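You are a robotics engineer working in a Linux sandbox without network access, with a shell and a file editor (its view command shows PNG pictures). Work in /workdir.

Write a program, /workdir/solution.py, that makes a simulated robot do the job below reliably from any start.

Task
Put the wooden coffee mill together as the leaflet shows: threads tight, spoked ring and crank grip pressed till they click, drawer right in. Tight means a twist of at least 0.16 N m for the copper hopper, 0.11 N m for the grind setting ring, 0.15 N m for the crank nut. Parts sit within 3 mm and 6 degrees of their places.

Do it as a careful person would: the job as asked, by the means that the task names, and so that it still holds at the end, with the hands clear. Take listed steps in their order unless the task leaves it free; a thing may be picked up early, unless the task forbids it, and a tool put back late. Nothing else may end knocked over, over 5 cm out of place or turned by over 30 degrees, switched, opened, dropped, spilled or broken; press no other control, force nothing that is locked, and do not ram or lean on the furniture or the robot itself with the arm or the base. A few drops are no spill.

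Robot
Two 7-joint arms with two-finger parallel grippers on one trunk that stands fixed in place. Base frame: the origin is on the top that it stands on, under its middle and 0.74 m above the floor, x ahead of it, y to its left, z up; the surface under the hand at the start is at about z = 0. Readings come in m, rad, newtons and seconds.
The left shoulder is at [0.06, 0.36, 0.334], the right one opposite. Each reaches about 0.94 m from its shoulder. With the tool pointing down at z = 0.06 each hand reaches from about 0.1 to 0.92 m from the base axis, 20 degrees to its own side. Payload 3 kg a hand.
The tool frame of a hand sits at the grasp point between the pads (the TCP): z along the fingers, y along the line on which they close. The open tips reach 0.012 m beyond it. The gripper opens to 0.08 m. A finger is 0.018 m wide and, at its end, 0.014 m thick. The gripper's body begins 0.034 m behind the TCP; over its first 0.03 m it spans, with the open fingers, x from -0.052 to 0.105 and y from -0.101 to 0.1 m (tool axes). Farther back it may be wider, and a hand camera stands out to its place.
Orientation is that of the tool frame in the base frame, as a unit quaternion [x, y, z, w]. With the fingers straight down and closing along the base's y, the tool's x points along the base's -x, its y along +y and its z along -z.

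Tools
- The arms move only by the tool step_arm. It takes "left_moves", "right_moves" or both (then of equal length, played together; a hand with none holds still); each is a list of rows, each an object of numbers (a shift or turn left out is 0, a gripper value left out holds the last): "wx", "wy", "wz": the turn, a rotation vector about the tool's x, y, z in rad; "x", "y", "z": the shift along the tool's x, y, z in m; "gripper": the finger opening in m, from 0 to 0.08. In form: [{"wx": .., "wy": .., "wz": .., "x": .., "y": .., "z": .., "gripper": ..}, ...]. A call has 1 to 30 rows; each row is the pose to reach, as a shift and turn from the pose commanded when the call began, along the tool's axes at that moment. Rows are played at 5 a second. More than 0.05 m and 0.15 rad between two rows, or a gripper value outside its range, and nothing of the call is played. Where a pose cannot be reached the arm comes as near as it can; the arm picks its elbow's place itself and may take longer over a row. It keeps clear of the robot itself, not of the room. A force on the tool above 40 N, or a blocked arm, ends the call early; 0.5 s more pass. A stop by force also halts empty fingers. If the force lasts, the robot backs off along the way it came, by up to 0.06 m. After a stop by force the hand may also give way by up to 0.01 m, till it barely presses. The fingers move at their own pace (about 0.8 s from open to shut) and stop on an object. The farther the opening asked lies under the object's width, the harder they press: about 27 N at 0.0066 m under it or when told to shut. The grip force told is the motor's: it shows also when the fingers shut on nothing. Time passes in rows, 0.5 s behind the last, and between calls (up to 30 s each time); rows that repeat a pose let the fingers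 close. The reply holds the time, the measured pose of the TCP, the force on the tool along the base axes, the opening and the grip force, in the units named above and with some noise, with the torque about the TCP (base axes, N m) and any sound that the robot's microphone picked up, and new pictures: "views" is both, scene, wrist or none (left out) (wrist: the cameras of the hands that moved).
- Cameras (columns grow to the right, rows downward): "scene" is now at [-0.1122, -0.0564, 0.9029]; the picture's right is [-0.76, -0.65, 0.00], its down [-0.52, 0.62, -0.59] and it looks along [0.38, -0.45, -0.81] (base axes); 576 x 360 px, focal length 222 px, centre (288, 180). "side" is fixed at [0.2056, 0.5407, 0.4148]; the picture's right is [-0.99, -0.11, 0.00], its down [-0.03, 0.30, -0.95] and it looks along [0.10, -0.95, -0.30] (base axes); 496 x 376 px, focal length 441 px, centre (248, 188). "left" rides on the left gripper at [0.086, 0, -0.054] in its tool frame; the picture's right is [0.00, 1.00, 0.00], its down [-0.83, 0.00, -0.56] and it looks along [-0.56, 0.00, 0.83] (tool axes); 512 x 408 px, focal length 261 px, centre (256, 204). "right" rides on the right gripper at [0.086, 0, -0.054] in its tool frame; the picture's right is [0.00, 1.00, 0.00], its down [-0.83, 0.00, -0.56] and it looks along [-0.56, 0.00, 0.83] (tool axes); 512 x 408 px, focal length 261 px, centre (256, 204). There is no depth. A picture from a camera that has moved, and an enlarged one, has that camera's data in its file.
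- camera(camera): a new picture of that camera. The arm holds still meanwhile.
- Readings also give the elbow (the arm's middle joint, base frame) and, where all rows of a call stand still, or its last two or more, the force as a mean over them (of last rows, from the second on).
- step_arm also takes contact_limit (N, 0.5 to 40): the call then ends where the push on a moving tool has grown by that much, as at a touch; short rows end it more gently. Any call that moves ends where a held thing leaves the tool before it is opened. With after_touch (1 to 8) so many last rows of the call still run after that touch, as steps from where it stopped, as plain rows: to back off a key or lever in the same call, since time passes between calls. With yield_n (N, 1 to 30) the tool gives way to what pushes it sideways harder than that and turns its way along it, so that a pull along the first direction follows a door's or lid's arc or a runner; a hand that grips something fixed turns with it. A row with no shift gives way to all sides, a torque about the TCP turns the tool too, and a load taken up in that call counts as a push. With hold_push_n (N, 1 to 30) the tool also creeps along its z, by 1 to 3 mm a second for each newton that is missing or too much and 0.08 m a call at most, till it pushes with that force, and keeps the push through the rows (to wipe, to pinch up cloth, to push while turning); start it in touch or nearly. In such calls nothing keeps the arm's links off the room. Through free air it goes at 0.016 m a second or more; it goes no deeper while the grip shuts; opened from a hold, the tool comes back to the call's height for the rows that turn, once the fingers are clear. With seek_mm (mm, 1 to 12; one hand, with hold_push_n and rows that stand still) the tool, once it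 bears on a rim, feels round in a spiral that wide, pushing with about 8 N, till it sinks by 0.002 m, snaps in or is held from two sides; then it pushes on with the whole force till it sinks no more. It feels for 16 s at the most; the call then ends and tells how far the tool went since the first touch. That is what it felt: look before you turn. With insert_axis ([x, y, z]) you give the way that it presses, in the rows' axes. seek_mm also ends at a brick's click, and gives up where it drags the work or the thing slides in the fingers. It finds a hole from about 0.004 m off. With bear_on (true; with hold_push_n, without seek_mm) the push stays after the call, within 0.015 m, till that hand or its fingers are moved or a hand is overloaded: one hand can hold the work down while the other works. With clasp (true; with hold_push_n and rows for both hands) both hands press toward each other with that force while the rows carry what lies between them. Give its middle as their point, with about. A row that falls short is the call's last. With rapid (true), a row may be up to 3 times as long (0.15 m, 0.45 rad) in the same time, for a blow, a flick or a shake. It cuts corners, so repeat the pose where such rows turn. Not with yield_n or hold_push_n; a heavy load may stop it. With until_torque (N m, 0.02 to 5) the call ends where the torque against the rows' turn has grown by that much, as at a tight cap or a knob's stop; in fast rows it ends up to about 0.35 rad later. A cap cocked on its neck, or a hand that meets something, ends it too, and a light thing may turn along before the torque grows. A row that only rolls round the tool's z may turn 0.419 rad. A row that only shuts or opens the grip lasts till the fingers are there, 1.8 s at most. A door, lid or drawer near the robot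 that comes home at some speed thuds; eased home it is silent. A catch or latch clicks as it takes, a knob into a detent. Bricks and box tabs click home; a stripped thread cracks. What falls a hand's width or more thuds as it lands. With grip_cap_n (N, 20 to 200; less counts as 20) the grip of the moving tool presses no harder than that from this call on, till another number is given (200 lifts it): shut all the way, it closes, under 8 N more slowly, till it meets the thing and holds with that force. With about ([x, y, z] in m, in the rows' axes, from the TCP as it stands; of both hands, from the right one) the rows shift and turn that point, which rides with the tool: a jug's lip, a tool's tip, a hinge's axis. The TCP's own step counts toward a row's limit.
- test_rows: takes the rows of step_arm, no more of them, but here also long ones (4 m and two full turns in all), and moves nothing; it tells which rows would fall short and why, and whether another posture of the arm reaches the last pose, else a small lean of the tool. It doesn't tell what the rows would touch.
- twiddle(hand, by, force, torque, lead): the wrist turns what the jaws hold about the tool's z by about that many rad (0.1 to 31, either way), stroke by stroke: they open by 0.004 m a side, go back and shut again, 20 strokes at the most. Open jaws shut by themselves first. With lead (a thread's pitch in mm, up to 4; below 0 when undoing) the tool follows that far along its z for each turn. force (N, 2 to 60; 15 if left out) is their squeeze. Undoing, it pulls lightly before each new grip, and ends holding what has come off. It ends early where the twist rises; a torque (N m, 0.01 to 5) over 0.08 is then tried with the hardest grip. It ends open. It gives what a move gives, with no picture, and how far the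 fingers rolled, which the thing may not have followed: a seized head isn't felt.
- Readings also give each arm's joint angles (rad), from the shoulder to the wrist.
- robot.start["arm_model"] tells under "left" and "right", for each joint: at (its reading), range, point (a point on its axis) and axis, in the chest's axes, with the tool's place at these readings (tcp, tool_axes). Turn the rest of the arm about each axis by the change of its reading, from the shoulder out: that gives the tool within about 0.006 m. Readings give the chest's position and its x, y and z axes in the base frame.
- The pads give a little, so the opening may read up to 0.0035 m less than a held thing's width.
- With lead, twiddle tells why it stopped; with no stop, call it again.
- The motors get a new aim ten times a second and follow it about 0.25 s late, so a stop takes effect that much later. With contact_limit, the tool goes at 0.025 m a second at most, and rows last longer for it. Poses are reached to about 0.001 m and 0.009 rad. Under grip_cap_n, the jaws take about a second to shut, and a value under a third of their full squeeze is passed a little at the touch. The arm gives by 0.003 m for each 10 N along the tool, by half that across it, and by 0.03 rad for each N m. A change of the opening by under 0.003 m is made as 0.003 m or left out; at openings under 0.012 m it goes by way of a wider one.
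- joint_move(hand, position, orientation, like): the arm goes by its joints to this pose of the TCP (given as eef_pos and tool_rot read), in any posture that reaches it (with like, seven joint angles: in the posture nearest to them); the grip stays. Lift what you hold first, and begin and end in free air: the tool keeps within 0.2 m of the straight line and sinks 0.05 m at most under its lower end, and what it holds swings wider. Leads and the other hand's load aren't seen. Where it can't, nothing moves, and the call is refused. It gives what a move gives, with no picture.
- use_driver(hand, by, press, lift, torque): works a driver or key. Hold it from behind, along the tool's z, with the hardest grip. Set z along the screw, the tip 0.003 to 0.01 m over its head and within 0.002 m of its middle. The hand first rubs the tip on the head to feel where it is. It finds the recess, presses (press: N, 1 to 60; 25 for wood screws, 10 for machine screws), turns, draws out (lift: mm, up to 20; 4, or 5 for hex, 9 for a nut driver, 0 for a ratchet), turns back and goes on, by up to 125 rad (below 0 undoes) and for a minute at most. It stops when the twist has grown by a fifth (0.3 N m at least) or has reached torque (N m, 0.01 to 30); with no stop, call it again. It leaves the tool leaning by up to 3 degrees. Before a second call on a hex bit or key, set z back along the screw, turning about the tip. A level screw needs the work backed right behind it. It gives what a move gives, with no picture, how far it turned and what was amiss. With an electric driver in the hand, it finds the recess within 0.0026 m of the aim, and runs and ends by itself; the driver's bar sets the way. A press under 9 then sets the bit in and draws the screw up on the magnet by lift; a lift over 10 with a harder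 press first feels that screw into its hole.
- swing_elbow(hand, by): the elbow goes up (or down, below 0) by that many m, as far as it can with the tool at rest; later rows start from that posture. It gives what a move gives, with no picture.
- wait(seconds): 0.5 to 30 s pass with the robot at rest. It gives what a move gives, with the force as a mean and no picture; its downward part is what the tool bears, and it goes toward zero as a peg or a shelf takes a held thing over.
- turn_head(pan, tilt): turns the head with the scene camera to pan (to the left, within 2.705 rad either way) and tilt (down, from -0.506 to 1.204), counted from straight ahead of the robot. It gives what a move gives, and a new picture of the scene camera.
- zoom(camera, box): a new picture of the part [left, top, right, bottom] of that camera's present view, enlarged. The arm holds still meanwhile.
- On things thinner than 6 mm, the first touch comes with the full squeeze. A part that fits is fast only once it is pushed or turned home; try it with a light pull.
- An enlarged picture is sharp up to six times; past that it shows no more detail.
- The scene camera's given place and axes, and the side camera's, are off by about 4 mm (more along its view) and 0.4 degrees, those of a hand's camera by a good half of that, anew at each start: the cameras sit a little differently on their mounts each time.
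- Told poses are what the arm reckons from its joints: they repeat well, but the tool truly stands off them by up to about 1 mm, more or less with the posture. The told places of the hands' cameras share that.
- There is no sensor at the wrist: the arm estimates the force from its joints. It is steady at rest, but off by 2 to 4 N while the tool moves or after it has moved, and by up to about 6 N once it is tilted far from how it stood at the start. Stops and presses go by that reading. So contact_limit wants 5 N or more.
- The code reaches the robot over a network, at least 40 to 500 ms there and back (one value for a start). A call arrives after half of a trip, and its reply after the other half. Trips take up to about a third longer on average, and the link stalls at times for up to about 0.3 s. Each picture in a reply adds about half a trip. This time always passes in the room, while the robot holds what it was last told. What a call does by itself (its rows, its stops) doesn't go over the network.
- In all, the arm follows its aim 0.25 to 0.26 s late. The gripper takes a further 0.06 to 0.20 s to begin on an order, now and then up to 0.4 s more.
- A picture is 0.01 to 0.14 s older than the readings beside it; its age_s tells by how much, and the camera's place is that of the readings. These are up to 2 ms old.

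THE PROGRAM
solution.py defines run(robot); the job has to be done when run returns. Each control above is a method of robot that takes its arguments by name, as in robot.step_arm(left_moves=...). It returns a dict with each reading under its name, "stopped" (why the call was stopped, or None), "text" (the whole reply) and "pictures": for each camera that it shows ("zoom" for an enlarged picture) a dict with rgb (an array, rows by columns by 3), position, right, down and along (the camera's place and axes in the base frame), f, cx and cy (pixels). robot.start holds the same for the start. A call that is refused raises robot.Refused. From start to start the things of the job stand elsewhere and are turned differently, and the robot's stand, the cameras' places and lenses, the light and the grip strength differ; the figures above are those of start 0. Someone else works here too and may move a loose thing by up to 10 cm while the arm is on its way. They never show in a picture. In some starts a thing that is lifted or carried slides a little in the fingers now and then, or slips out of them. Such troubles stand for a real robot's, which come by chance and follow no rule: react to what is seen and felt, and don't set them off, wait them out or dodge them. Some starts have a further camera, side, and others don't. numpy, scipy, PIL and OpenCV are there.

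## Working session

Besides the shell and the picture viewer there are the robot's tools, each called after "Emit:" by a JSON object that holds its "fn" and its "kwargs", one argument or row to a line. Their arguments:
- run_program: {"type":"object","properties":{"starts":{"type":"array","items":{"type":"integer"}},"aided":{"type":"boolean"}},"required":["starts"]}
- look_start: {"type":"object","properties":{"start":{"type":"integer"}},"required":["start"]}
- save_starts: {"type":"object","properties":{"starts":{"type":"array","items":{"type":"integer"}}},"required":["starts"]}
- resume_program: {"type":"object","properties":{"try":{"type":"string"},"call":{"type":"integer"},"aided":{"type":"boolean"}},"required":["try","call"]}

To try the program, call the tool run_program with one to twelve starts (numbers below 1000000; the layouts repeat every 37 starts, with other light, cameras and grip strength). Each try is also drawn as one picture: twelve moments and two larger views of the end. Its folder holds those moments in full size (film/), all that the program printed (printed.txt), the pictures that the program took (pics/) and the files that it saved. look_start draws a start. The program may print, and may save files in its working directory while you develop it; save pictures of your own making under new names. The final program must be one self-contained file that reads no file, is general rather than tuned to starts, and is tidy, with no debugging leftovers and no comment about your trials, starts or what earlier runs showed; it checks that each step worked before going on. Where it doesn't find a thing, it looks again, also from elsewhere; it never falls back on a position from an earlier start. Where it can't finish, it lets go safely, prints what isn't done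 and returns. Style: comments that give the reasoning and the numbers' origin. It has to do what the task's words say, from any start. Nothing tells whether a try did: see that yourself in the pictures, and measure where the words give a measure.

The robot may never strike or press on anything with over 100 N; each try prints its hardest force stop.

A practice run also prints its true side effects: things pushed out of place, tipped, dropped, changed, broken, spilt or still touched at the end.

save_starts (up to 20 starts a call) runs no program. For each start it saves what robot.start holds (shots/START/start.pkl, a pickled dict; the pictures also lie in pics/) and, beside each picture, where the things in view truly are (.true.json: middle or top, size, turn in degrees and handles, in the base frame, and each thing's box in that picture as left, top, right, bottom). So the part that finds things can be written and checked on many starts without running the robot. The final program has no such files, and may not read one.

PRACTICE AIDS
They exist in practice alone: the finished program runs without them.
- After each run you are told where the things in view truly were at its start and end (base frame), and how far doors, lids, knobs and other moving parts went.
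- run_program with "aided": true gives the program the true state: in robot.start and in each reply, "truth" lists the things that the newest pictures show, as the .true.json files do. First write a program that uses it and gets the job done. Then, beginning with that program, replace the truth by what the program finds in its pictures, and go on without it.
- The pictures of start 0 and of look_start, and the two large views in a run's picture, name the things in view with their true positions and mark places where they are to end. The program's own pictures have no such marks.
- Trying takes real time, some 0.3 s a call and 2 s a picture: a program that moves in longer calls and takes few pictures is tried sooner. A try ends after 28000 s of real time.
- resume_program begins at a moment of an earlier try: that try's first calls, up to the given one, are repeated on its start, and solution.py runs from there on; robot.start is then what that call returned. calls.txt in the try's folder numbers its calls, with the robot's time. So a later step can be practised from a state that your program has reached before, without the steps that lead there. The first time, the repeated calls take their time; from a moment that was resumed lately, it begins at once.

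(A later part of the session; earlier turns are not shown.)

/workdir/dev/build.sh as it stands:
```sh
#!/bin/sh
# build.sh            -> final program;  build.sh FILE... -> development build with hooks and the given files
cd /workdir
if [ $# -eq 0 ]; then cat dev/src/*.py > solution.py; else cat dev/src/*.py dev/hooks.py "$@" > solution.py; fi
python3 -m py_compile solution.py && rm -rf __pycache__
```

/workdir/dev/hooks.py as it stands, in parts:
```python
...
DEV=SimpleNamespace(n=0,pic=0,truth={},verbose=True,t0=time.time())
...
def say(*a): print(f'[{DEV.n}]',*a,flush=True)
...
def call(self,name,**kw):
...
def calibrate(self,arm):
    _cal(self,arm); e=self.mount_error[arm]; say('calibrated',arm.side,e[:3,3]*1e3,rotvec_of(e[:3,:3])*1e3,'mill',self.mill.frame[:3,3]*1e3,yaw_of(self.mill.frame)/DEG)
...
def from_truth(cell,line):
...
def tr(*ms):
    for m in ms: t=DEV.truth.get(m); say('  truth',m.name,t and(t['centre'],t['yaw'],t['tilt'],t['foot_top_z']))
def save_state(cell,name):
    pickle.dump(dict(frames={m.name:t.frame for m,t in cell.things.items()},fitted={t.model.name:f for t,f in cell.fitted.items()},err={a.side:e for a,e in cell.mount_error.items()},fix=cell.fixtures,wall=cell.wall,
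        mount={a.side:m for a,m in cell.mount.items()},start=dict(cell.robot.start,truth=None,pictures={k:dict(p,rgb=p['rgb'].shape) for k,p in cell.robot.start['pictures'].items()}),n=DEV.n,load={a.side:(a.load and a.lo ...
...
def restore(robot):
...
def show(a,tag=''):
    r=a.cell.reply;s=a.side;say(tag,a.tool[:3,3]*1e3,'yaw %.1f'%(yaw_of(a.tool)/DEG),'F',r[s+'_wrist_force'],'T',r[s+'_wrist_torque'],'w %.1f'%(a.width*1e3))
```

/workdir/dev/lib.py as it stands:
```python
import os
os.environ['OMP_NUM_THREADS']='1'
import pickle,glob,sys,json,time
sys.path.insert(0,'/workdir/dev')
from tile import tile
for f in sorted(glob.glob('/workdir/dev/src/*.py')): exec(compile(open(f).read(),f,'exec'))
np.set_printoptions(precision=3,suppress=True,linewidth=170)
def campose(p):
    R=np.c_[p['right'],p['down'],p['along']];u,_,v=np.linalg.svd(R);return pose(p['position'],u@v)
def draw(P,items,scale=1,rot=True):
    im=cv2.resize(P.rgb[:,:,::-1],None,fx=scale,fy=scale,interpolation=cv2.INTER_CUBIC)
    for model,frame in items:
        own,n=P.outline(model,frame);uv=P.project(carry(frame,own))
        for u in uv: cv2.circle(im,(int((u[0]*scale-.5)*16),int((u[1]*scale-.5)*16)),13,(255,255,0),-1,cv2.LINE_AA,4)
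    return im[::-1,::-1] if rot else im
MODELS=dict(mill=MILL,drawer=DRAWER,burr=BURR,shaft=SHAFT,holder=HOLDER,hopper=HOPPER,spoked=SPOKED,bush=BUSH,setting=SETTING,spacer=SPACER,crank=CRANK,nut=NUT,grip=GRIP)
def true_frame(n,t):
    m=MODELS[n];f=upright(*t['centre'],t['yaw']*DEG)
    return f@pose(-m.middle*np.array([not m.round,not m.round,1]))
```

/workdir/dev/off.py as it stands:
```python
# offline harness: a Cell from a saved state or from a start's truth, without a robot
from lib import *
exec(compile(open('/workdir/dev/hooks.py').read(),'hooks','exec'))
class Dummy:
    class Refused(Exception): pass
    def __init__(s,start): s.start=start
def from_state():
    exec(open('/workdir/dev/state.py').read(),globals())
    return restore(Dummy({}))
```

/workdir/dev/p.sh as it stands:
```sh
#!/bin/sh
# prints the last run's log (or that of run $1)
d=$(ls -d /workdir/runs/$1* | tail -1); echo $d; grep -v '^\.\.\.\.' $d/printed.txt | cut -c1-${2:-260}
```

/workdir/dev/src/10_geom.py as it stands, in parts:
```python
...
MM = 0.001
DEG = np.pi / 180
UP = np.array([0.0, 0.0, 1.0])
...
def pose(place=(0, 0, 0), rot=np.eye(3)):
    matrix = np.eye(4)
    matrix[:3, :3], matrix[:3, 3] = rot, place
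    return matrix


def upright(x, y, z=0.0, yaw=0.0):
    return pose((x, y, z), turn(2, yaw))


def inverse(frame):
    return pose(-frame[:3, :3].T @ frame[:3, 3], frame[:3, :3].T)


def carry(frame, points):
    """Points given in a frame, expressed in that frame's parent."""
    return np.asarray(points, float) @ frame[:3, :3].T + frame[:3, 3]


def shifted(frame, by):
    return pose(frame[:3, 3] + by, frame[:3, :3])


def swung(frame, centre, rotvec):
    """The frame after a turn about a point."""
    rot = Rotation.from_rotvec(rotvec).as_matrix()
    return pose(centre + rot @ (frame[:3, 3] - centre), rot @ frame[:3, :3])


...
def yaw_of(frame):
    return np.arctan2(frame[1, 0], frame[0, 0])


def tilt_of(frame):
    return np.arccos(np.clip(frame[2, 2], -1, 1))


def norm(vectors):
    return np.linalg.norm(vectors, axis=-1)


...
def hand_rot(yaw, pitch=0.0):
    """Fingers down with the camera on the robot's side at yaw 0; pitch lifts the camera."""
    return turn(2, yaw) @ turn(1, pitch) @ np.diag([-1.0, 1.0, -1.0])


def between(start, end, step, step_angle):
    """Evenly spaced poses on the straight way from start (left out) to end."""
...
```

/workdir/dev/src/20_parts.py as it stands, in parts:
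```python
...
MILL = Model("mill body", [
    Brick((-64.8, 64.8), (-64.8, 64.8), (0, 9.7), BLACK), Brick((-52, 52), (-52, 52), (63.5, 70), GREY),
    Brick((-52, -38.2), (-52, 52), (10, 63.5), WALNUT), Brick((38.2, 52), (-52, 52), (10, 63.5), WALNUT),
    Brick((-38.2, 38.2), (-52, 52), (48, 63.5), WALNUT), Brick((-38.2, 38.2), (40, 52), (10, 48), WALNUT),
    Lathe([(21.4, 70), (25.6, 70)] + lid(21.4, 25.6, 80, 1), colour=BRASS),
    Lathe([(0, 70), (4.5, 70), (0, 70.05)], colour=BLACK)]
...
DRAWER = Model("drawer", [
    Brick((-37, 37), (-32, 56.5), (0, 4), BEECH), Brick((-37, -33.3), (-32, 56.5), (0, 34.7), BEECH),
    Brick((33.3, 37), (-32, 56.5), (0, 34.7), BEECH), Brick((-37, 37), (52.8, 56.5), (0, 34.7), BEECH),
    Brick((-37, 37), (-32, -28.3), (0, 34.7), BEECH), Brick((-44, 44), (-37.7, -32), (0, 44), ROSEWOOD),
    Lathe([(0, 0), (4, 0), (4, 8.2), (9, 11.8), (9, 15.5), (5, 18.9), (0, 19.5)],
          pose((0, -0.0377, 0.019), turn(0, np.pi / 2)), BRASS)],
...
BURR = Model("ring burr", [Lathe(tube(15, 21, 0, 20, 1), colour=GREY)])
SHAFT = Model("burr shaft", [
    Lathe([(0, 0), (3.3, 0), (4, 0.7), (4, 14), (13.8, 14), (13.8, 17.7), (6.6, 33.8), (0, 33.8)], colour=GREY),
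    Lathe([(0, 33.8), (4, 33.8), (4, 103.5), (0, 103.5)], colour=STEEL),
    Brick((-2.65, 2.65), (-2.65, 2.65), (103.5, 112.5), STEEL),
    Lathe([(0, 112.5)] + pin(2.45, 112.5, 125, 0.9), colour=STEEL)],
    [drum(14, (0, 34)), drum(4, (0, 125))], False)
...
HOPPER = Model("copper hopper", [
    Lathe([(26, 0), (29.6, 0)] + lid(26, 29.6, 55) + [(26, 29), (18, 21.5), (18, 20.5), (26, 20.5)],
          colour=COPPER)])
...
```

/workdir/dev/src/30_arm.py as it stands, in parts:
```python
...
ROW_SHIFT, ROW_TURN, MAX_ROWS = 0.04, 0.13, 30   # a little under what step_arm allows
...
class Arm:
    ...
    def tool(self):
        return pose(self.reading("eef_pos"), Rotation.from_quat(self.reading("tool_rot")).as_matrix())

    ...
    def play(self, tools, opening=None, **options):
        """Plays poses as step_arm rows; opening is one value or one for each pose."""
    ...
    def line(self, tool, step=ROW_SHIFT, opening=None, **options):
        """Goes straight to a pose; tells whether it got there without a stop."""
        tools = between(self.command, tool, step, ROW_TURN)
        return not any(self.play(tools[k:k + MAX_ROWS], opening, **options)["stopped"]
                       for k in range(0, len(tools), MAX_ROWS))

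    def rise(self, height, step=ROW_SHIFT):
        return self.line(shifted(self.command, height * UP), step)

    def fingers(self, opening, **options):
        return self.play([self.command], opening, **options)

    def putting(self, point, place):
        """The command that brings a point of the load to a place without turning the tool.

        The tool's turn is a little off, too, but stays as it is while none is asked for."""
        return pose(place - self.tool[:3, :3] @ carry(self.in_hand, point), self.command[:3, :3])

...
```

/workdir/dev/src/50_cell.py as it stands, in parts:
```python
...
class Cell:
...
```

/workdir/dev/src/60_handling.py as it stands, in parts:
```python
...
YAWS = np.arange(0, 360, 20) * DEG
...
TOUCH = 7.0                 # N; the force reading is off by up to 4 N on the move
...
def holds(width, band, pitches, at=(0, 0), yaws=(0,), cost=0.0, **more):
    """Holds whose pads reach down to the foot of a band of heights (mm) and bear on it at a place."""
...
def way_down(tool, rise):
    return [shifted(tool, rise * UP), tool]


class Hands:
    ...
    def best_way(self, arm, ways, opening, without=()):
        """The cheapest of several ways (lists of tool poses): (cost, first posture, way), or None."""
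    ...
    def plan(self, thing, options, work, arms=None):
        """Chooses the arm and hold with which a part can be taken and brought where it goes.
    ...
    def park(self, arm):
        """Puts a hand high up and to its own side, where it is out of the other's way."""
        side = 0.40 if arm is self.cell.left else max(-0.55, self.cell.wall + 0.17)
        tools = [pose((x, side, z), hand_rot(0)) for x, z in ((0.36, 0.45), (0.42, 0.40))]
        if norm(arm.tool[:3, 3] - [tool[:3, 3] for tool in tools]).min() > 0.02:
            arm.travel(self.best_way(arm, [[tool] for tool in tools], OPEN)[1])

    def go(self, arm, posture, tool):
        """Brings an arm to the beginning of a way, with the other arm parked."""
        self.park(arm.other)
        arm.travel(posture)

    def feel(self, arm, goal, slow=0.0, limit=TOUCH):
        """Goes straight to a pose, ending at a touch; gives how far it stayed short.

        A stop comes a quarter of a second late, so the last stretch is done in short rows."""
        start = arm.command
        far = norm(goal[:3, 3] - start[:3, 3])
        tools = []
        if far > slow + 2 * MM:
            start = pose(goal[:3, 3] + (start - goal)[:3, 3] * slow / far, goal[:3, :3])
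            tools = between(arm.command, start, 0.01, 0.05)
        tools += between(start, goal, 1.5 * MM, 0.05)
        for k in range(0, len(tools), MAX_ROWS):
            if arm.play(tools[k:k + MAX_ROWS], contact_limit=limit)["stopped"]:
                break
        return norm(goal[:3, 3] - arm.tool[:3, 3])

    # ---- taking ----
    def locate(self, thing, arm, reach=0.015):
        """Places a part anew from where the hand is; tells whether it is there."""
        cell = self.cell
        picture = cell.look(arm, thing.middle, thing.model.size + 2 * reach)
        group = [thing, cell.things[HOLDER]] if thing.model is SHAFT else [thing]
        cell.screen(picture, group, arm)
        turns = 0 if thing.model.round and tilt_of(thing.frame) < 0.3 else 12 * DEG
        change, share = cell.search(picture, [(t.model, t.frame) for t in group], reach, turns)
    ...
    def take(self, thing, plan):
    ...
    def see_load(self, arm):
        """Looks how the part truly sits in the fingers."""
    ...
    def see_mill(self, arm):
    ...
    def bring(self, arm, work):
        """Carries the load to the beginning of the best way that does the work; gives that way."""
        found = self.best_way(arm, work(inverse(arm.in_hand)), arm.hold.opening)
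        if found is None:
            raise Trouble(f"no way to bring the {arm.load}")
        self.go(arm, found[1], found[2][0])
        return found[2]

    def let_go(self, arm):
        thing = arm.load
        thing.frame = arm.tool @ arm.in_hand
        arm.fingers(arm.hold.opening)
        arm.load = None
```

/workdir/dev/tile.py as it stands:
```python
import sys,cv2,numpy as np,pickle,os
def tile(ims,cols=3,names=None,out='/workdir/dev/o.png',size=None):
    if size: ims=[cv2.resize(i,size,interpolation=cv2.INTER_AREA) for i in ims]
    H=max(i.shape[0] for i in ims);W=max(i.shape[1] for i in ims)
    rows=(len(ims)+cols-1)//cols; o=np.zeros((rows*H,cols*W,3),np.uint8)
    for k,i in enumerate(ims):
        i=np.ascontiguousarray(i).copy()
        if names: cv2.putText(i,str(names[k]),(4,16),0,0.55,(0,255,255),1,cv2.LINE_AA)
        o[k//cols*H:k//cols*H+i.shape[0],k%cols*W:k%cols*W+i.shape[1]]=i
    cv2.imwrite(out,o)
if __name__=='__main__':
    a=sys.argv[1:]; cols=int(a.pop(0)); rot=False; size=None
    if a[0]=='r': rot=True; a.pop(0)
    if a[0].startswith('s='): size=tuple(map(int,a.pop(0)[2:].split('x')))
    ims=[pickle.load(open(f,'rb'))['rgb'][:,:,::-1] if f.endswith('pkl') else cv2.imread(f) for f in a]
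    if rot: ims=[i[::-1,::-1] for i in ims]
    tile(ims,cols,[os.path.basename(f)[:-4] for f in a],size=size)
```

Emit:
{"fn": "resume_program", "kwargs": {
  "try": "012_start2",
  "call": 42,
  "aided": true
}}

```text
start 2: the program ran to its end; ended at 123 s after 23 calls; force stops 0; side effects: none; picture: runs/013_start2/film.png
truly, at the start (base frame, m): wooden coffee mill middle [0.427, -0.321, 0.04], turned -94.0 degrees; grounds drawer middle [0.208, -0.535, 0.022], turned 137.0 degrees; ring burr middle [0.209, -0.368, 0.01], turned 57.0 degrees; burr shaft middle [0.394, -0.45, 0.066], turned -99.0 degrees; bronze bush middle [0.483, -0.431, 0.012], turned 82.0 degrees; crank spacer middle [0.362, -0.218, 0.004], turned 109.0 degrees; mill crank middle [0.202, -0.235, 0.012], turned 139.0 degrees; copper hopper middle [0.451, -0.189, 0.028], turned -101.0 degrees; spoked bearing ring middle [0.43, -0.06, 0.01], turned 58.0 degrees; grind setting ring middle [0.287, -0.208, 0.01], turned -37.0 degrees; crank nut middle [0.34, -0.065, 0.009], turned -110.0 degrees; crank grip middle [0.248, -0.11, 0.014], turned 8.0 degrees; leaflet middle [0.622, -0.29, 0.133], turned -89.0 degrees; mesh filter middle [0.44, 0.05, 0.032], turned -90.0 degrees; shaft holder middle [0.389, -0.485, 0.014], turned -99.0 degrees; teal dripper middle [0.31, 0.039, 0.033], turned -90.0 degrees
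truly, at the end (base frame, m): wooden coffee mill middle [0.429, -0.321, 0.04], turned -94.0 degrees; grounds drawer middle [0.344, -0.315, 0.03], turned -93.0 degrees; ring burr middle [0.209, -0.368, 0.01], turned 57.0 degrees; burr shaft middle [0.394, -0.45, 0.066], turned -99.0 degrees; bronze bush middle [0.483, -0.431, 0.012], turned 82.0 degrees; crank spacer middle [0.362, -0.218, 0.004], turned 109.0 degrees; mill crank middle [0.202, -0.235, 0.012], turned 139.0 degrees; copper hopper middle [0.451, -0.189, 0.028], turned -101.0 degrees; spoked bearing ring middle [0.43, -0.06, 0.01], turned 58.0 degrees; grind setting ring middle [0.287, -0.208, 0.01], turned -37.0 degrees; crank nut middle [0.34, -0.065, 0.009], turned -110.0 degrees; crank grip middle [0.248, -0.11, 0.014], turned 8.0 degrees; shaft holder middle [0.389, -0.485, 0.014], turned -99.0 degrees; leaflet middle [0.622, -0.29, 0.133], turned -89.0 degrees; teal dripper middle [0.31, 0.039, 0.033], turned -90.0 degrees
drawer ([0.344, -0.315, 0.03], -93.0, 7, [0.001, 0.058])
[53]   truth mill body ([0.429, -0.321, 0.04], -94.0, 0, [0.0, 0.08])
[53] saved drawer
[53] plan ring burr ('left', 'cost 3.7 pitch -20') 1.9s
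[55] REFUSED joint_move it found no way there; nothing moved
[56] REFUSED joint_move it found no way there; nothing moved
[58]   fit002 ring burr 1 at [ 210.5  -369.49   -0.11] yaw 57.0 tilt 0.0 share 0.87
[60] step_arm l {'contact_limit': 7.0} [ 211.2 -369.5   30.5] F [0.2, 1.1, -1.4] T [-0.18, 0.19, 0.18] w 56.3 | stopped in row 5 (left hand): touch
Traceback (most recent call last):
  File "solution.py", line 1328, in run
    p=h.plan(th,opts,work); h.take(th,p); a=p.arm; G=inverse(a.in_hand); way=h.bring(a,work); spin=inverse(c.mill.frame@seat)@way[-1]@inverse(G)
                            ~~~~~~^^^^^^
  File "solution.py", line 1172, in take
    raise Trouble(f"the hand met something on its way to the {thing}")
<run_path>.Trouble: the hand met something on its way to the ring burr
............................................................................................................................................................................................................................................................................................................................................................................................................................................................................................................................................................................................................................................................................................................................................................................................................................................................................................................................................................................................................................................................................................................................................................................................................................................................................................................................................................................................................................................................................................................................................................
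```

```bash
cd /workdir && dev/p.sh; cat runs/013_start2/calls.txt | tail -25
```

```text
/workdir/runs/013_start2
[42] left 1.497441214911684
[46] REFUSED joint_move it found no way there; nothing moved
[47] REFUSED joint_move it found no way there; nothing moved
[48] REFUSED joint_move it found no way there; nothing moved
[50] step_arm l {'contact_limit': 7.0} [ 289.2 -314.2   44.8] F [-0.3, 1.1, 2.6] T [-0.06, 0.07, -0.08] w 0.0 | stopped in row 9 (left hand): touch
[51] step_arm l {'contact_limit': 7.0} [ 294.2 -314.2   45.7] F [-0.6, 1.7, 2.7] T [-0.12, 0.03, -0.06] w 0.0 | stopped in row 2 (left hand): touch
[51] short 0.05016882704594162
[51]  [ 294.2 -314.2   45.7] yaw -3.4 F [-0.6, 1.7, 2.7] T [-0.12, 0.03, -0.06] w 0.0
[53]   fit001 drawer 1 at [ 420.18 -310.1     9.96] yaw -95.7 tilt 0.0 share 0.51
[53]   truth drawer ([0.344, -0.315, 0.03], -93.0, 7, [0.001, 0.058])
[53]   truth mill body ([0.429, -0.321, 0.04], -94.0, 0, [0.0, 0.08])
[53] saved drawer
[53] plan ring burr ('left', 'cost 3.7 pitch -20') 1.9s
[55] REFUSED joint_move it found no way there; nothing moved
[56] REFUSED joint_move it found no way there; nothing moved
[58]   fit002 ring burr 1 at [ 210.5  -369.49   -0.11] yaw 57.0 tilt 0.0 share 0.87
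[60] step_arm l {'contact_limit': 7.0} [ 211.2 -369.5   30.5] F [0.2, 1.1, -1.4] T [-0.18, 0.19, 0.18] w 56.3 | stopped in row 5 (left hand): touch
Traceback (most recent call last):
  File "solution.py", line 1328, in run
    p=h.plan(th,opts,work); h.take(th,p); a=p.arm; G=inverse(a.in_hand); way=h.bring(a,work); spin=inverse(c.mill.frame@seat)@way[-1]@inverse(G)
                            ~~~~~~^^^^^^
  File "solution.py", line 1172, in take
    raise Trouble(f"the hand met something on its way to the {thing}")
<run_path>.Trouble: the hand met something on its way to the ring burr
36 79.1 s step_arm
37 81.6 s step_arm
38 83.6 s step_arm
39 84.5 s step_arm
40 86.6 s step_arm
41 86.7 s zoom
42 89.7 s step_arm
43 91.6 s step_arm
44 94.1 s joint_move
45 96.5 s joint_move
46 98.7 s joint_move
47 100.2 s joint_move
48 101.5 s joint_move
49 103.4 s step_arm
50 107.2 s step_arm
51 108.5 s step_arm
52 109.5 s step_arm
53 109.7 s zoom
54 114.0 s step_arm
55 115.8 s joint_move
56 117.0 s joint_move
57 118.9 s step_arm
58 119.0 s zoom
59 120.3 s step_arm
60 122.8 s step_arm
```

View /workdir/runs/013_start2/film.png

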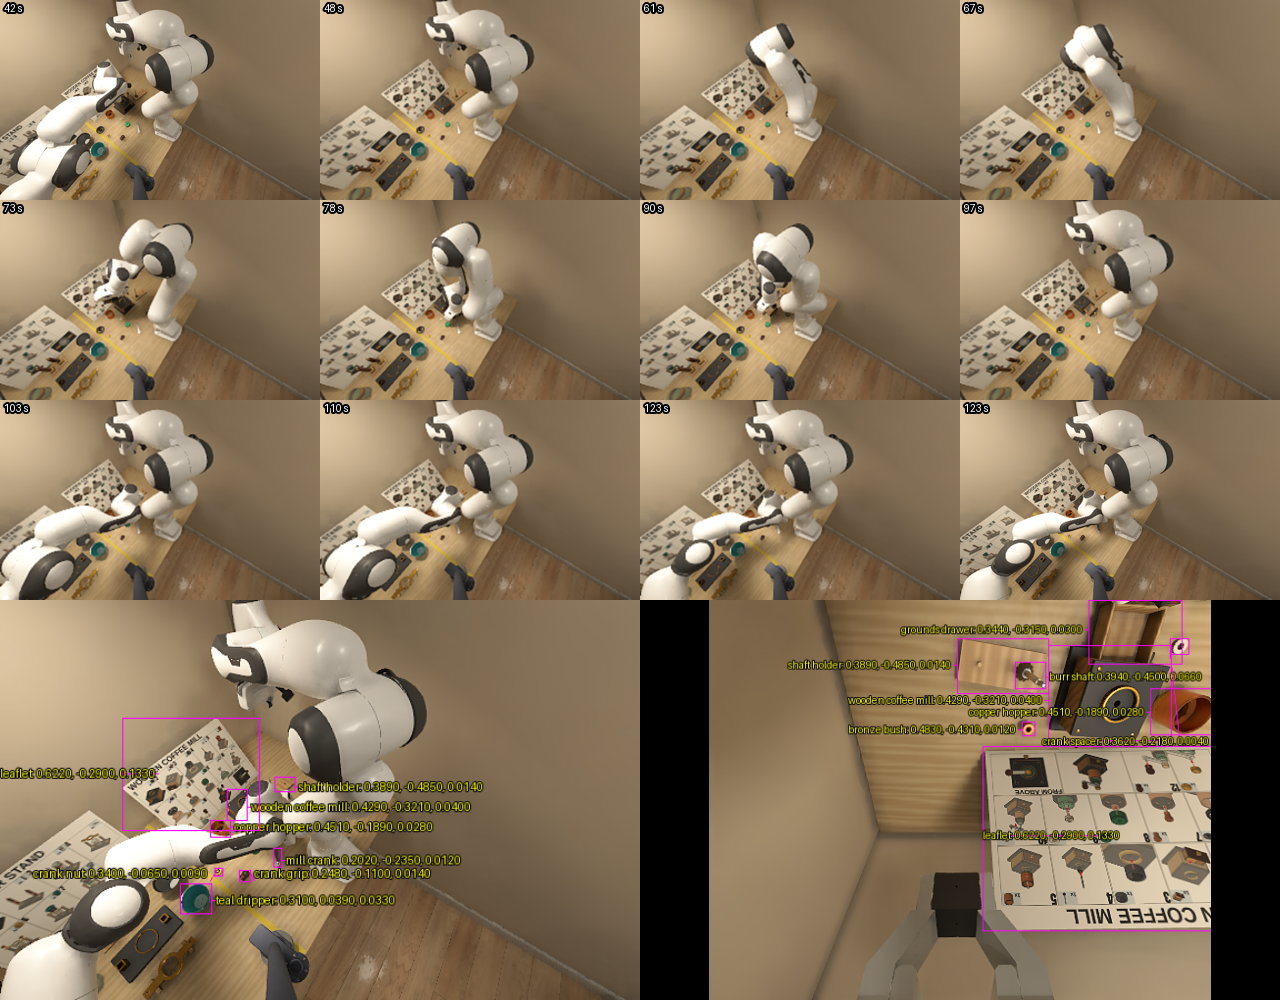

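```bash
cd /workdir && ls runs/013_start2/film runs/013_start2/pics; python3 dev/tile.py 2 runs/013_start2/film/0[6789]*.png runs/013_start2/fit00*.jpg
```

```text
runs/013_start2/film:
00_42s.png
01_48s.png
02_61s.png
03_67s.png
04_73s.png
05_78s.png
06_90s.png
07_97s.png
08_103s.png
09_110s.png
10_123s.png
11_123s.png

runs/013_start2/pics:
077_zoom.json
077_zoom.png
085_zoom.json
085_zoom.png
```

View /workdir/dev/o.png

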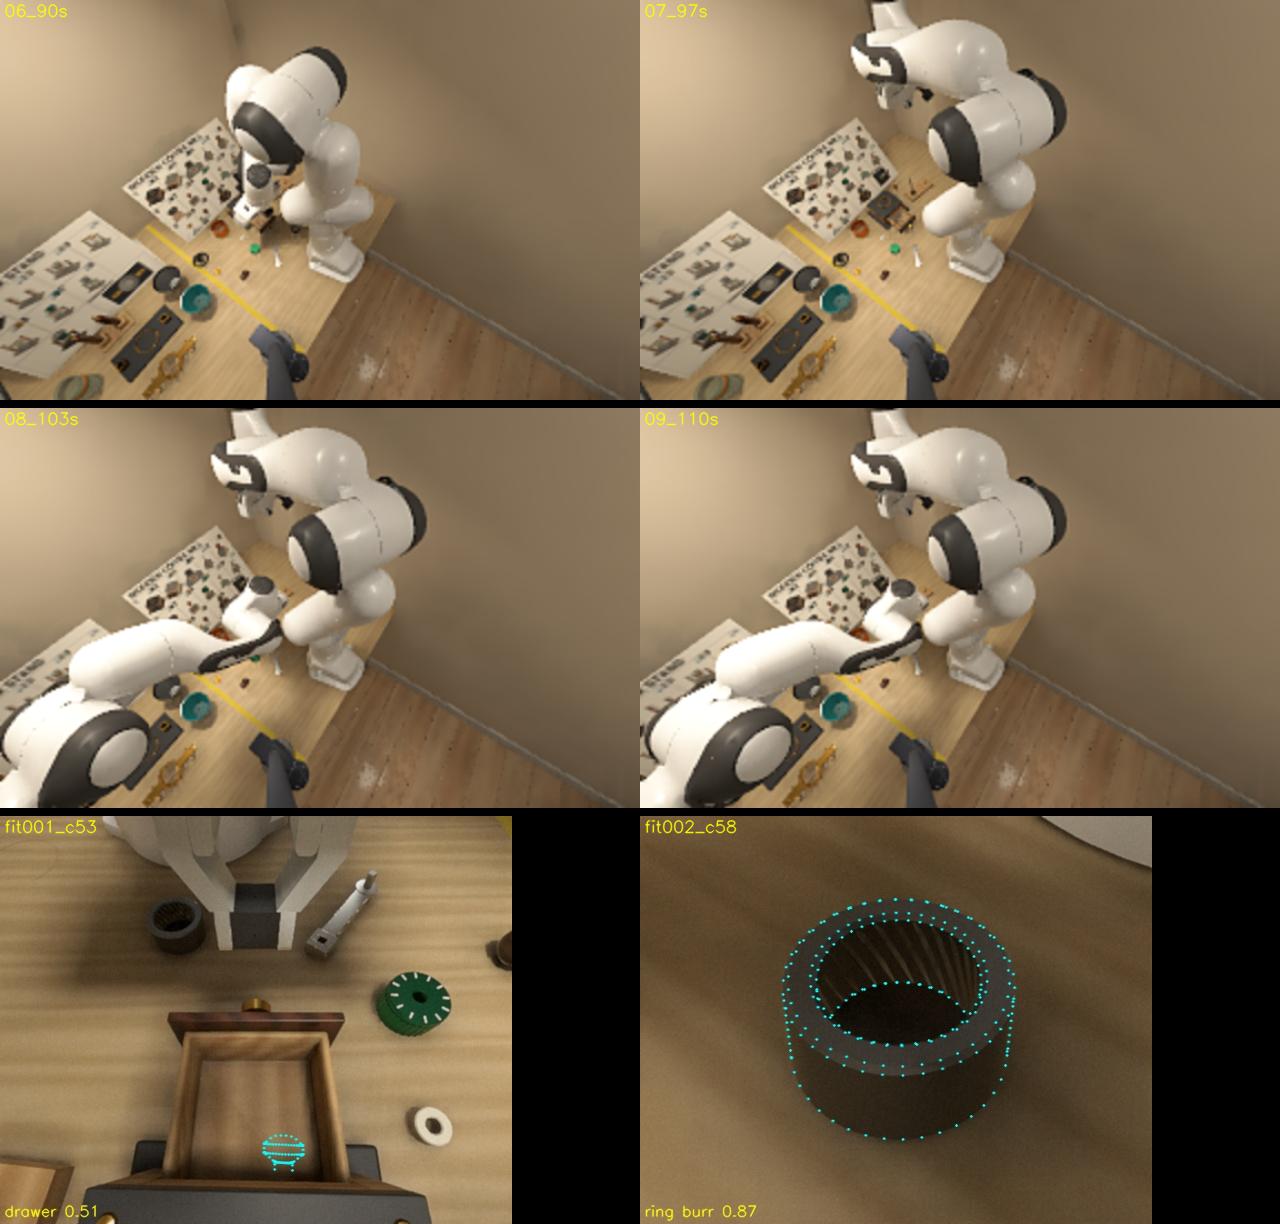

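```bash
cd /workdir && cat > dev/x5.py <<'E'
def run(robot):
    c=restore(robot); h=Hands(c); T=c.things; DEV.n=42
    th=T[DRAWER]; th.frame=c.mill.frame@pose((0,-.0595,.01)); a=c.right
    for k in range(3):
        c.call('camera',camera='right'); tr(DRAWER,MILL); c.call('wait',seconds=10)
    h.park(a); c.call('camera',camera='scene'); tr(DRAWER,MILL)
    print('.'*1500)
E
dev/build.sh dev/state.py dev/x5.py
```

```text
(no output)
```

Emit:
{"fn": "resume_program", "kwargs": {
  "try": "012_start2",
  "call": 42,
  "aided": true
}}

```text
start 2: the program ran to its end; ended at 128 s after 9 calls; force stops 0; side effects: none; picture: runs/014_start2/film.png
truly, at the start (base frame, m): wooden coffee mill middle [0.427, -0.321, 0.04], turned -94.0 degrees; grounds drawer middle [0.208, -0.535, 0.022], turned 137.0 degrees; ring burr middle [0.209, -0.368, 0.01], turned 57.0 degrees; burr shaft middle [0.394, -0.45, 0.066], turned -99.0 degrees; bronze bush middle [0.483, -0.431, 0.012], turned 82.0 degrees; crank spacer middle [0.362, -0.218, 0.004], turned 109.0 degrees; mill crank middle [0.202, -0.235, 0.012], turned 139.0 degrees; copper hopper middle [0.451, -0.189, 0.028], turned -101.0 degrees; spoked bearing ring middle [0.43, -0.06, 0.01], turned 58.0 degrees; grind setting ring middle [0.287, -0.208, 0.01], turned -37.0 degrees; crank nut middle [0.34, -0.065, 0.009], turned -110.0 degrees; crank grip middle [0.248, -0.11, 0.014], turned 8.0 degrees; leaflet middle [0.622, -0.29, 0.133], turned -89.0 degrees; mesh filter middle [0.44, 0.05, 0.032], turned -90.0 degrees; shaft holder middle [0.389, -0.485, 0.014], turned -99.0 degrees; teal dripper middle [0.31, 0.039, 0.033], turned -90.0 degrees
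truly, at the end (base frame, m): wooden coffee mill middle [0.429, -0.321, 0.04], turned -94.0 degrees; grounds drawer middle [0.343, -0.315, 0.03], turned -94.0 degrees; ring burr middle [0.209, -0.368, 0.01], turned 57.0 degrees; burr shaft middle [0.394, -0.45, 0.066], turned -99.0 degrees; bronze bush middle [0.483, -0.431, 0.012], turned 82.0 degrees; crank spacer middle [0.362, -0.218, 0.004], turned 109.0 degrees; mill crank middle [0.202, -0.235, 0.012], turned 139.0 degrees; copper hopper middle [0.451, -0.189, 0.028], turned -101.0 degrees; spoked bearing ring middle [0.43, -0.06, 0.01], turned 58.0 degrees; grind setting ring middle [0.287, -0.208, 0.01], turned -37.0 degrees; crank nut middle [0.34, -0.065, 0.009], turned -110.0 degrees; crank grip middle [0.248, -0.11, 0.014], turned 8.0 degrees; walnut post middle [0.475, 0.29, 0.074], turned -90.0 degrees; glass beaker middle [0.4, 0.38, 0.046], turned -90.0 degrees; walnut post middle [0.475, 0.23, 0.074], turned -90.0 degrees; shaft holder middle [0.389, -0.485, 0.014], turned -99.0 degrees
[43]   truth drawer ([0.343, -0.315, 0.03], -94.0, 7, [0.001, 0.058])
[43]   truth mill body ([0.429, -0.321, 0.04], -94.0, 0, [0.0, 0.08])
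[44] wait r {'seconds': 10} [ 325.5 -313.8  116.1] F [3.0, -1.2, -2.0] T [0.17, 0.15, -0.1] w 0.0 | 
[45]   truth drawer ([0.343, -0.315, 0.03], -94.0, 7, [0.001, 0.058])
[45]   truth mill body ([0.429, -0.321, 0.04], -94.0, 0, [0.0, 0.08])
[46] wait r {'seconds': 10} [ 325.5 -313.8  116.1] F [3.0, -1.1, -1.9] T [0.17, 0.14, -0.11] w 0.0 | 
[47]   truth drawer ([0.343, -0.315, 0.03], -94.0, 7, [0.001, 0.058])
[47]   truth mill body ([0.429, -0.321, 0.04], -94.0, 0, [0.0, 0.08])
[48] wait r {'seconds': 10} [ 325.6 -313.8  116.1] F [3.1, -1.0, -1.8] T [0.16, 0.17, -0.11] w 0.0 | 
[51]   truth drawer ([0.343, -0.315, 0.03], -94.0, 7, [0.001, 0.058])
[51]   truth mill body ([0.429, -0.321, 0.04], -94.0, 0, [0.0, 0.08])
............................................................................................................................................................................................................................................................................................................................................................................................................................................................................................................................................................................................................................................................................................................................................................................................................................................................................................................................................................................................................................................................................................................................................................................................................................................................................................................................................................................................................................................................................................................................................................
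```

```bash
cd /workdir && dev/p.sh
```

```text
/workdir/runs/014_start2
[43]   truth drawer ([0.343, -0.315, 0.03], -94.0, 7, [0.001, 0.058])
[43]   truth mill body ([0.429, -0.321, 0.04], -94.0, 0, [0.0, 0.08])
[44] wait r {'seconds': 10} [ 325.5 -313.8  116.1] F [3.0, -1.2, -2.0] T [0.17, 0.15, -0.1] w 0.0 | 
[45]   truth drawer ([0.343, -0.315, 0.03], -94.0, 7, [0.001, 0.058])
[45]   truth mill body ([0.429, -0.321, 0.04], -94.0, 0, [0.0, 0.08])
[46] wait r {'seconds': 10} [ 325.5 -313.8  116.1] F [3.0, -1.1, -1.9] T [0.17, 0.14, -0.11] w 0.0 | 
[47]   truth drawer ([0.343, -0.315, 0.03], -94.0, 7, [0.001, 0.058])
[47]   truth mill body ([0.429, -0.321, 0.04], -94.0, 0, [0.0, 0.08])
[48] wait r {'seconds': 10} [ 325.6 -313.8  116.1] F [3.1, -1.0, -1.8] T [0.16, 0.17, -0.11] w 0.0 | 
[51]   truth drawer ([0.343, -0.315, 0.03], -94.0, 7, [0.001, 0.058])
[51]   truth mill body ([0.429, -0.321, 0.04], -94.0, 0, [0.0, 0.08])
```

```bash
cd /workdir
python3 - <<'E'
import re
p='/workdir/dev/src/60_handling.py'
s=open(p).read()
old=s[s.index("    def feel(self"):s.index("    # ---- taking ----")]
new='''    def feel(self, arm, goal, slow=0.0, limit=TOUCH):
        """Goes straight to a pose, ending at a touch; gives how far it stayed short.

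        A stop comes a quarter of a second late, so the last stretch is done in short rows.
        The force reading can stop the hand in free air, so a stop counts only if the next
        try gets no farther."""
        short = np.inf
        for _ in range(5):
            far, start, tools = norm((goal - arm.command)[:3, 3]), arm.command, []
            if far > slow + 2 * MM and short == np.inf:
                start = pose(goal[:3, 3] + (start - goal)[:3, 3] * slow / far, goal[:3, :3])
                tools = between(arm.command, start, 0.01, 0.05)
            tools += between(start, goal, 1.5 * MM, 0.05)
            stopped = any(arm.play(tools[k:k + MAX_ROWS], contact_limit=limit)["stopped"]
                          for k in range(0, len(tools), MAX_ROWS))
            before, short = short, norm((goal - arm.tool)[:3, 3])
            if not stopped or before - short < 0.7 * MM:
                break
        return short

'''
s=s.replace(old,new)
open(p,'w').write(s)
E
cat > dev/x6.py <<'E'
LINES={0:-.033,2:-.033,11:-.033,29:-.033,5:-.133,13:-.133,6:.117,9:.117,10:.117,23:.117,35:.117,12:.067,17:.067,18:.067,20:.067,32:.067,33:.067}
def drawer(c,h):
    th=c.things[DRAWER]; seat=pose((0,-.020,.010))
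    opts=holds(74,(12,34),(0,15,30),at=(0,-20),yaws=(-90,))+holds(74,(12,34),(0,-15,-30),at=(0,-20),yaws=(90,))
    def work(G):
        m=c.mill.frame
        return [[m@pose((0,-.120,.09))@G,m@pose((0,-.120,.011))@G,m@pose((0,-.060,.011))@G]]
    p=h.plan(th,opts,work); h.take(th,p); a=p.arm; way=h.bring(a,work)
    a.line(shifted(way[1],.004*UP)); h.see_load(a); h.see_mill(a); tr(DRAWER)
    way=work(inverse(a.in_hand))[0]; a.line(way[1]); tip=(0,.0565,0)
    a.line(a.putting(tip,carry(c.mill.frame,(0,-.058,.0115)))); show(a)
    say('short',h.feel(a,a.putting(tip,carry(c.mill.frame,(0,-.002,.0115)))))
    h.let_go(a); a.rise(.08); h.locate(th,a); tr(DRAWER,MILL)
    y0=carry(inverse(c.mill.frame)@th.frame,(0,-.057,0))[1]-.02
    ways=[[c.mill.frame@pose(q,hand_rot(y*DEG,pt*DEG)) for q in((0,y0,.11),(0,y0,.038),(0,-.084,.038))] for y,pt in((90,-20),(-90,20),(90,-10),(-90,10),(90,0),(-90,0))]
    f=[(h.best_way(a,ways,0,[th]),a) for a in c.arms]; (cost,q,way),a=min((x for x in f if x[0]),key=lambda x:x[0][0]); say(a.side,cost)
    a.fingers(0)
    h.go(a,q,way[0]); h.feel(a,way[1]); say('short',h.feel(a,way[2],.012)); show(a)
    a.line(shifted(way[1],.06*UP)); th.frame=c.mill.frame@seat; c.fitted[th]=seat; h.see_mill(a); tr(DRAWER,MILL)
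def above(c,h,m,z,opts,rise,yaws=None):
    th=c.things[m]; seat=pose((0,0,z*MM))
    work=lambda G:[way_down(c.mill.frame@seat@upright(0,0,0,y)@G,rise) for y in(YAWS if yaws is None else yaws)]
    p=h.plan(th,opts,work); h.take(th,p); a=p.arm; G=inverse(a.in_hand); way=h.bring(a,work); spin=inverse(c.mill.frame@seat)@way[-1]@inverse(G)
    h.see_load(a); h.see_mill(a); tr(m,MILL,SHAFT)
    goal=c.mill.frame@seat@spin@inverse(a.in_hand); a.line(shifted(goal,(rise-.005)*UP))
    return a,th,seat
def down(c,h,a,z,slow=.022): say('short',h.feel(a,a.putting((0,0,0),carry(c.mill.frame,(0,0,z*MM))),slow)); foot(c,a)
def foot(c,a,tag=''): f=inverse(c.mill.frame)@a.tool@a.in_hand; r=c.reply; s=a.side; say(tag,'foot on mill',f[:3,3]*1e3,'yaw %.1f tilt %.1f'%(yaw_of(f)/DEG,tilt_of(f)/DEG),'F',r[s+'_wrist_force'],'T',r[s+'_wrist_torque'],'w %.1f'%(a.width*1e3))
def done(c,h,a,th,seat,up=.07):
    h.let_go(a); a.rise(up); th.frame=c.mill.frame@seat; c.fitted[th]=seat; h.see_mill(a); tr(th.model,MILL,SHAFT); save_state(c,th.model.name.replace(' ','_'))
def start(robot,s):
    c=Cell(robot); h=Hands(c); from_truth(c,LINES.get(s%37,.167))
    for a in c.arms: h.park(a.other); c.calibrate(a)
    return c,h
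def guarded(f):
    def run(robot):
        try: f(robot)
        except Exception: traceback.print_exc(file=__import__('sys').stdout)
        print('.'*1500)
    return run
E
cat > dev/x7.py <<'E'
@guarded
def run(robot):
    c,h=start(robot,2)
    drawer(c,h)
    a,th,seat=above(c,h,BURR,70,holds(42,(11,19),(0,20,-20,35,-35)),.025); down(c,h,a,67); done(c,h,a,th,seat)
    a,th,seat=above(c,h,SHAFT,56,holds(8,(84,104),(0,20,-20)),.05,np.arange(4)*np.pi/2); down(c,h,a,53); done(c,h,a,th,seat)
    a,th,seat=above(c,h,HOPPER,70,holds(59.2,(32,54),(40,35,45)),.125); down(c,h,a,85,0); down(c,h,a,67)
    save_state(c,'hopper_on')
    top=carry(c.mill.frame,(0,0,.1))
    for k in range(3):
        r=a.play([swung(a.command,top,-UP*.05*(j+1)) for j in range(6)],until_torque=.15); foot(c,a)
    h.let_go(a); h.see_mill(a); tr(HOPPER,MILL,SHAFT)
E
dev/build.sh dev/x6.py dev/x7.py
```

```text
(no output)
```

Emit:
{"fn": "run_program", "kwargs": {
  "starts": [2],
  "aided": true
}}

```text
start 2: the program ran to its end; ended at 196 s after 111 calls; force stops 0; side effects: none; picture: runs/015_start2/film.png
truly, at the start (base frame, m): wooden coffee mill middle [0.427, -0.321, 0.04], turned -94.0 degrees; grounds drawer middle [0.208, -0.535, 0.022], turned 137.0 degrees; ring burr middle [0.209, -0.368, 0.01], turned 57.0 degrees; burr shaft middle [0.394, -0.45, 0.066], turned -99.0 degrees; bronze bush middle [0.483, -0.431, 0.012], turned 82.0 degrees; crank spacer middle [0.362, -0.218, 0.004], turned 109.0 degrees; mill crank middle [0.202, -0.235, 0.012], turned 139.0 degrees; copper hopper middle [0.451, -0.189, 0.028], turned -101.0 degrees; spoked bearing ring middle [0.43, -0.06, 0.01], turned 58.0 degrees; grind setting ring middle [0.287,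 -0.208, 0.01], turned -37.0 degrees; crank nut middle [0.34, -0.065, 0.009], turned -110.0 degrees; crank grip middle [0.248, -0.11, 0.014], turned 8.0 degrees; leaflet middle [0.622, -0.29, 0.133], turned -89.0 degrees; mesh filter middle [0.44, 0.05, 0.032], turned -90.0 degrees; shaft holder middle [0.389, -0.485, 0.014], turned -99.0 degrees; teal dripper middle [0.31, 0.039, 0.033], turned -90.0 degrees
truly, at the end (base frame, m): wooden coffee mill middle [0.428, -0.321, 0.04], turned -94.0 degrees; grounds drawer middle [0.407, -0.319, 0.032], turned -94.0 degrees; ring burr middle [0.428, -0.321, 0.08], turned 107.0 degrees; burr shaft middle [0.428, -0.321, 0.121], turned -94.0 degrees; bronze bush middle [0.483, -0.431, 0.012], turned 82.0 degrees; crank spacer middle [0.362, -0.218, 0.004], turned 109.0 degrees; mill crank middle [0.202, -0.235, 0.012], turned 139.0 degrees; copper hopper middle [0.428, -0.321, 0.102], turned 115.0 degrees; spoked bearing ring middle [0.43, -0.06, 0.01], turned 58.0 degrees; grind setting ring middle [0.287, -0.208, 0.01], turned -37.0 degrees; crank nut middle [0.34, -0.065, 0.009], turned -110.0 degrees; crank grip middle [0.248, -0.11, 0.014], turned 8.0 degrees; leaflet middle [0.622, -0.29, 0.133], turned -89.0 degrees; shaft holder middle [0.389, -0.484, 0.014], turned -98.0 degrees; walnut post middle [0.475, 0.29, 0.074], turned -90.0 degrees; glass beaker middle [0.4, 0.38, 0.046], turned -90.0 degrees
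ed hopper_on
[102] step_arm r {'until_torque': 0.15} [ 429.7 -321.3  121.7] F [-1.7, -3.6, 0.1] T [-0.36, -0.06, 0.03] w 58.8 | 
[102]  foot on mill [ 0.78 -0.3  74.38] yaw -117.0 tilt 0.3 F [-1.7, -3.6, 0.1] T [-0.36, -0.06, 0.03] w 58.8
[103] step_arm r {'until_torque': 0.15} [ 429.7 -321.7  121.5] F [3.9, -1.1, -5.0] T [-0.48, 0.03, 0.08] w 58.8 | 
[103]  foot on mill [ 0.51  0.25 74.17] yaw -134.3 tilt 0.2 F [3.9, -1.1, -5.0] T [-0.48, 0.03, 0.08] w 58.8
[104] step_arm r {'until_torque': 0.15} [ 429.3 -322.2  121.4] F [3.8, -1.1, -5.5] T [-0.52, 0.19, 0.18] w 58.8 | 
[104]  foot on mill [ 0.5   0.37 74.07] yaw -151.6 tilt 0.3 F [3.8, -1.1, -5.5] T [-0.52, 0.19, 0.18] w 58.8
[106]   fit023 mill body 4 at [ 427.23 -319.37    1.08] yaw -93.5 tilt 0.0 share 0.69
[106]   truth copper hopper ([0.428, -0.321, 0.102], 115.0, 0, [0.074, 0.129])
[106]   truth mill body ([0.428, -0.321, 0.04], -94.0, 0, [0.0, 0.08])
[106]   truth burr shaft ([0.428, -0.321, 0.121], -94.0, 0, [0.058, 0.183])
.........................................................................................................................................................................................................................................................................................................................................................................................................................................................................................................................................................................................................................................................................................................................................................................................................................................................................................................................................................................................................................................................................................................................................................................................................................................................................................................................................................................................................................................................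...................................................................................................
```

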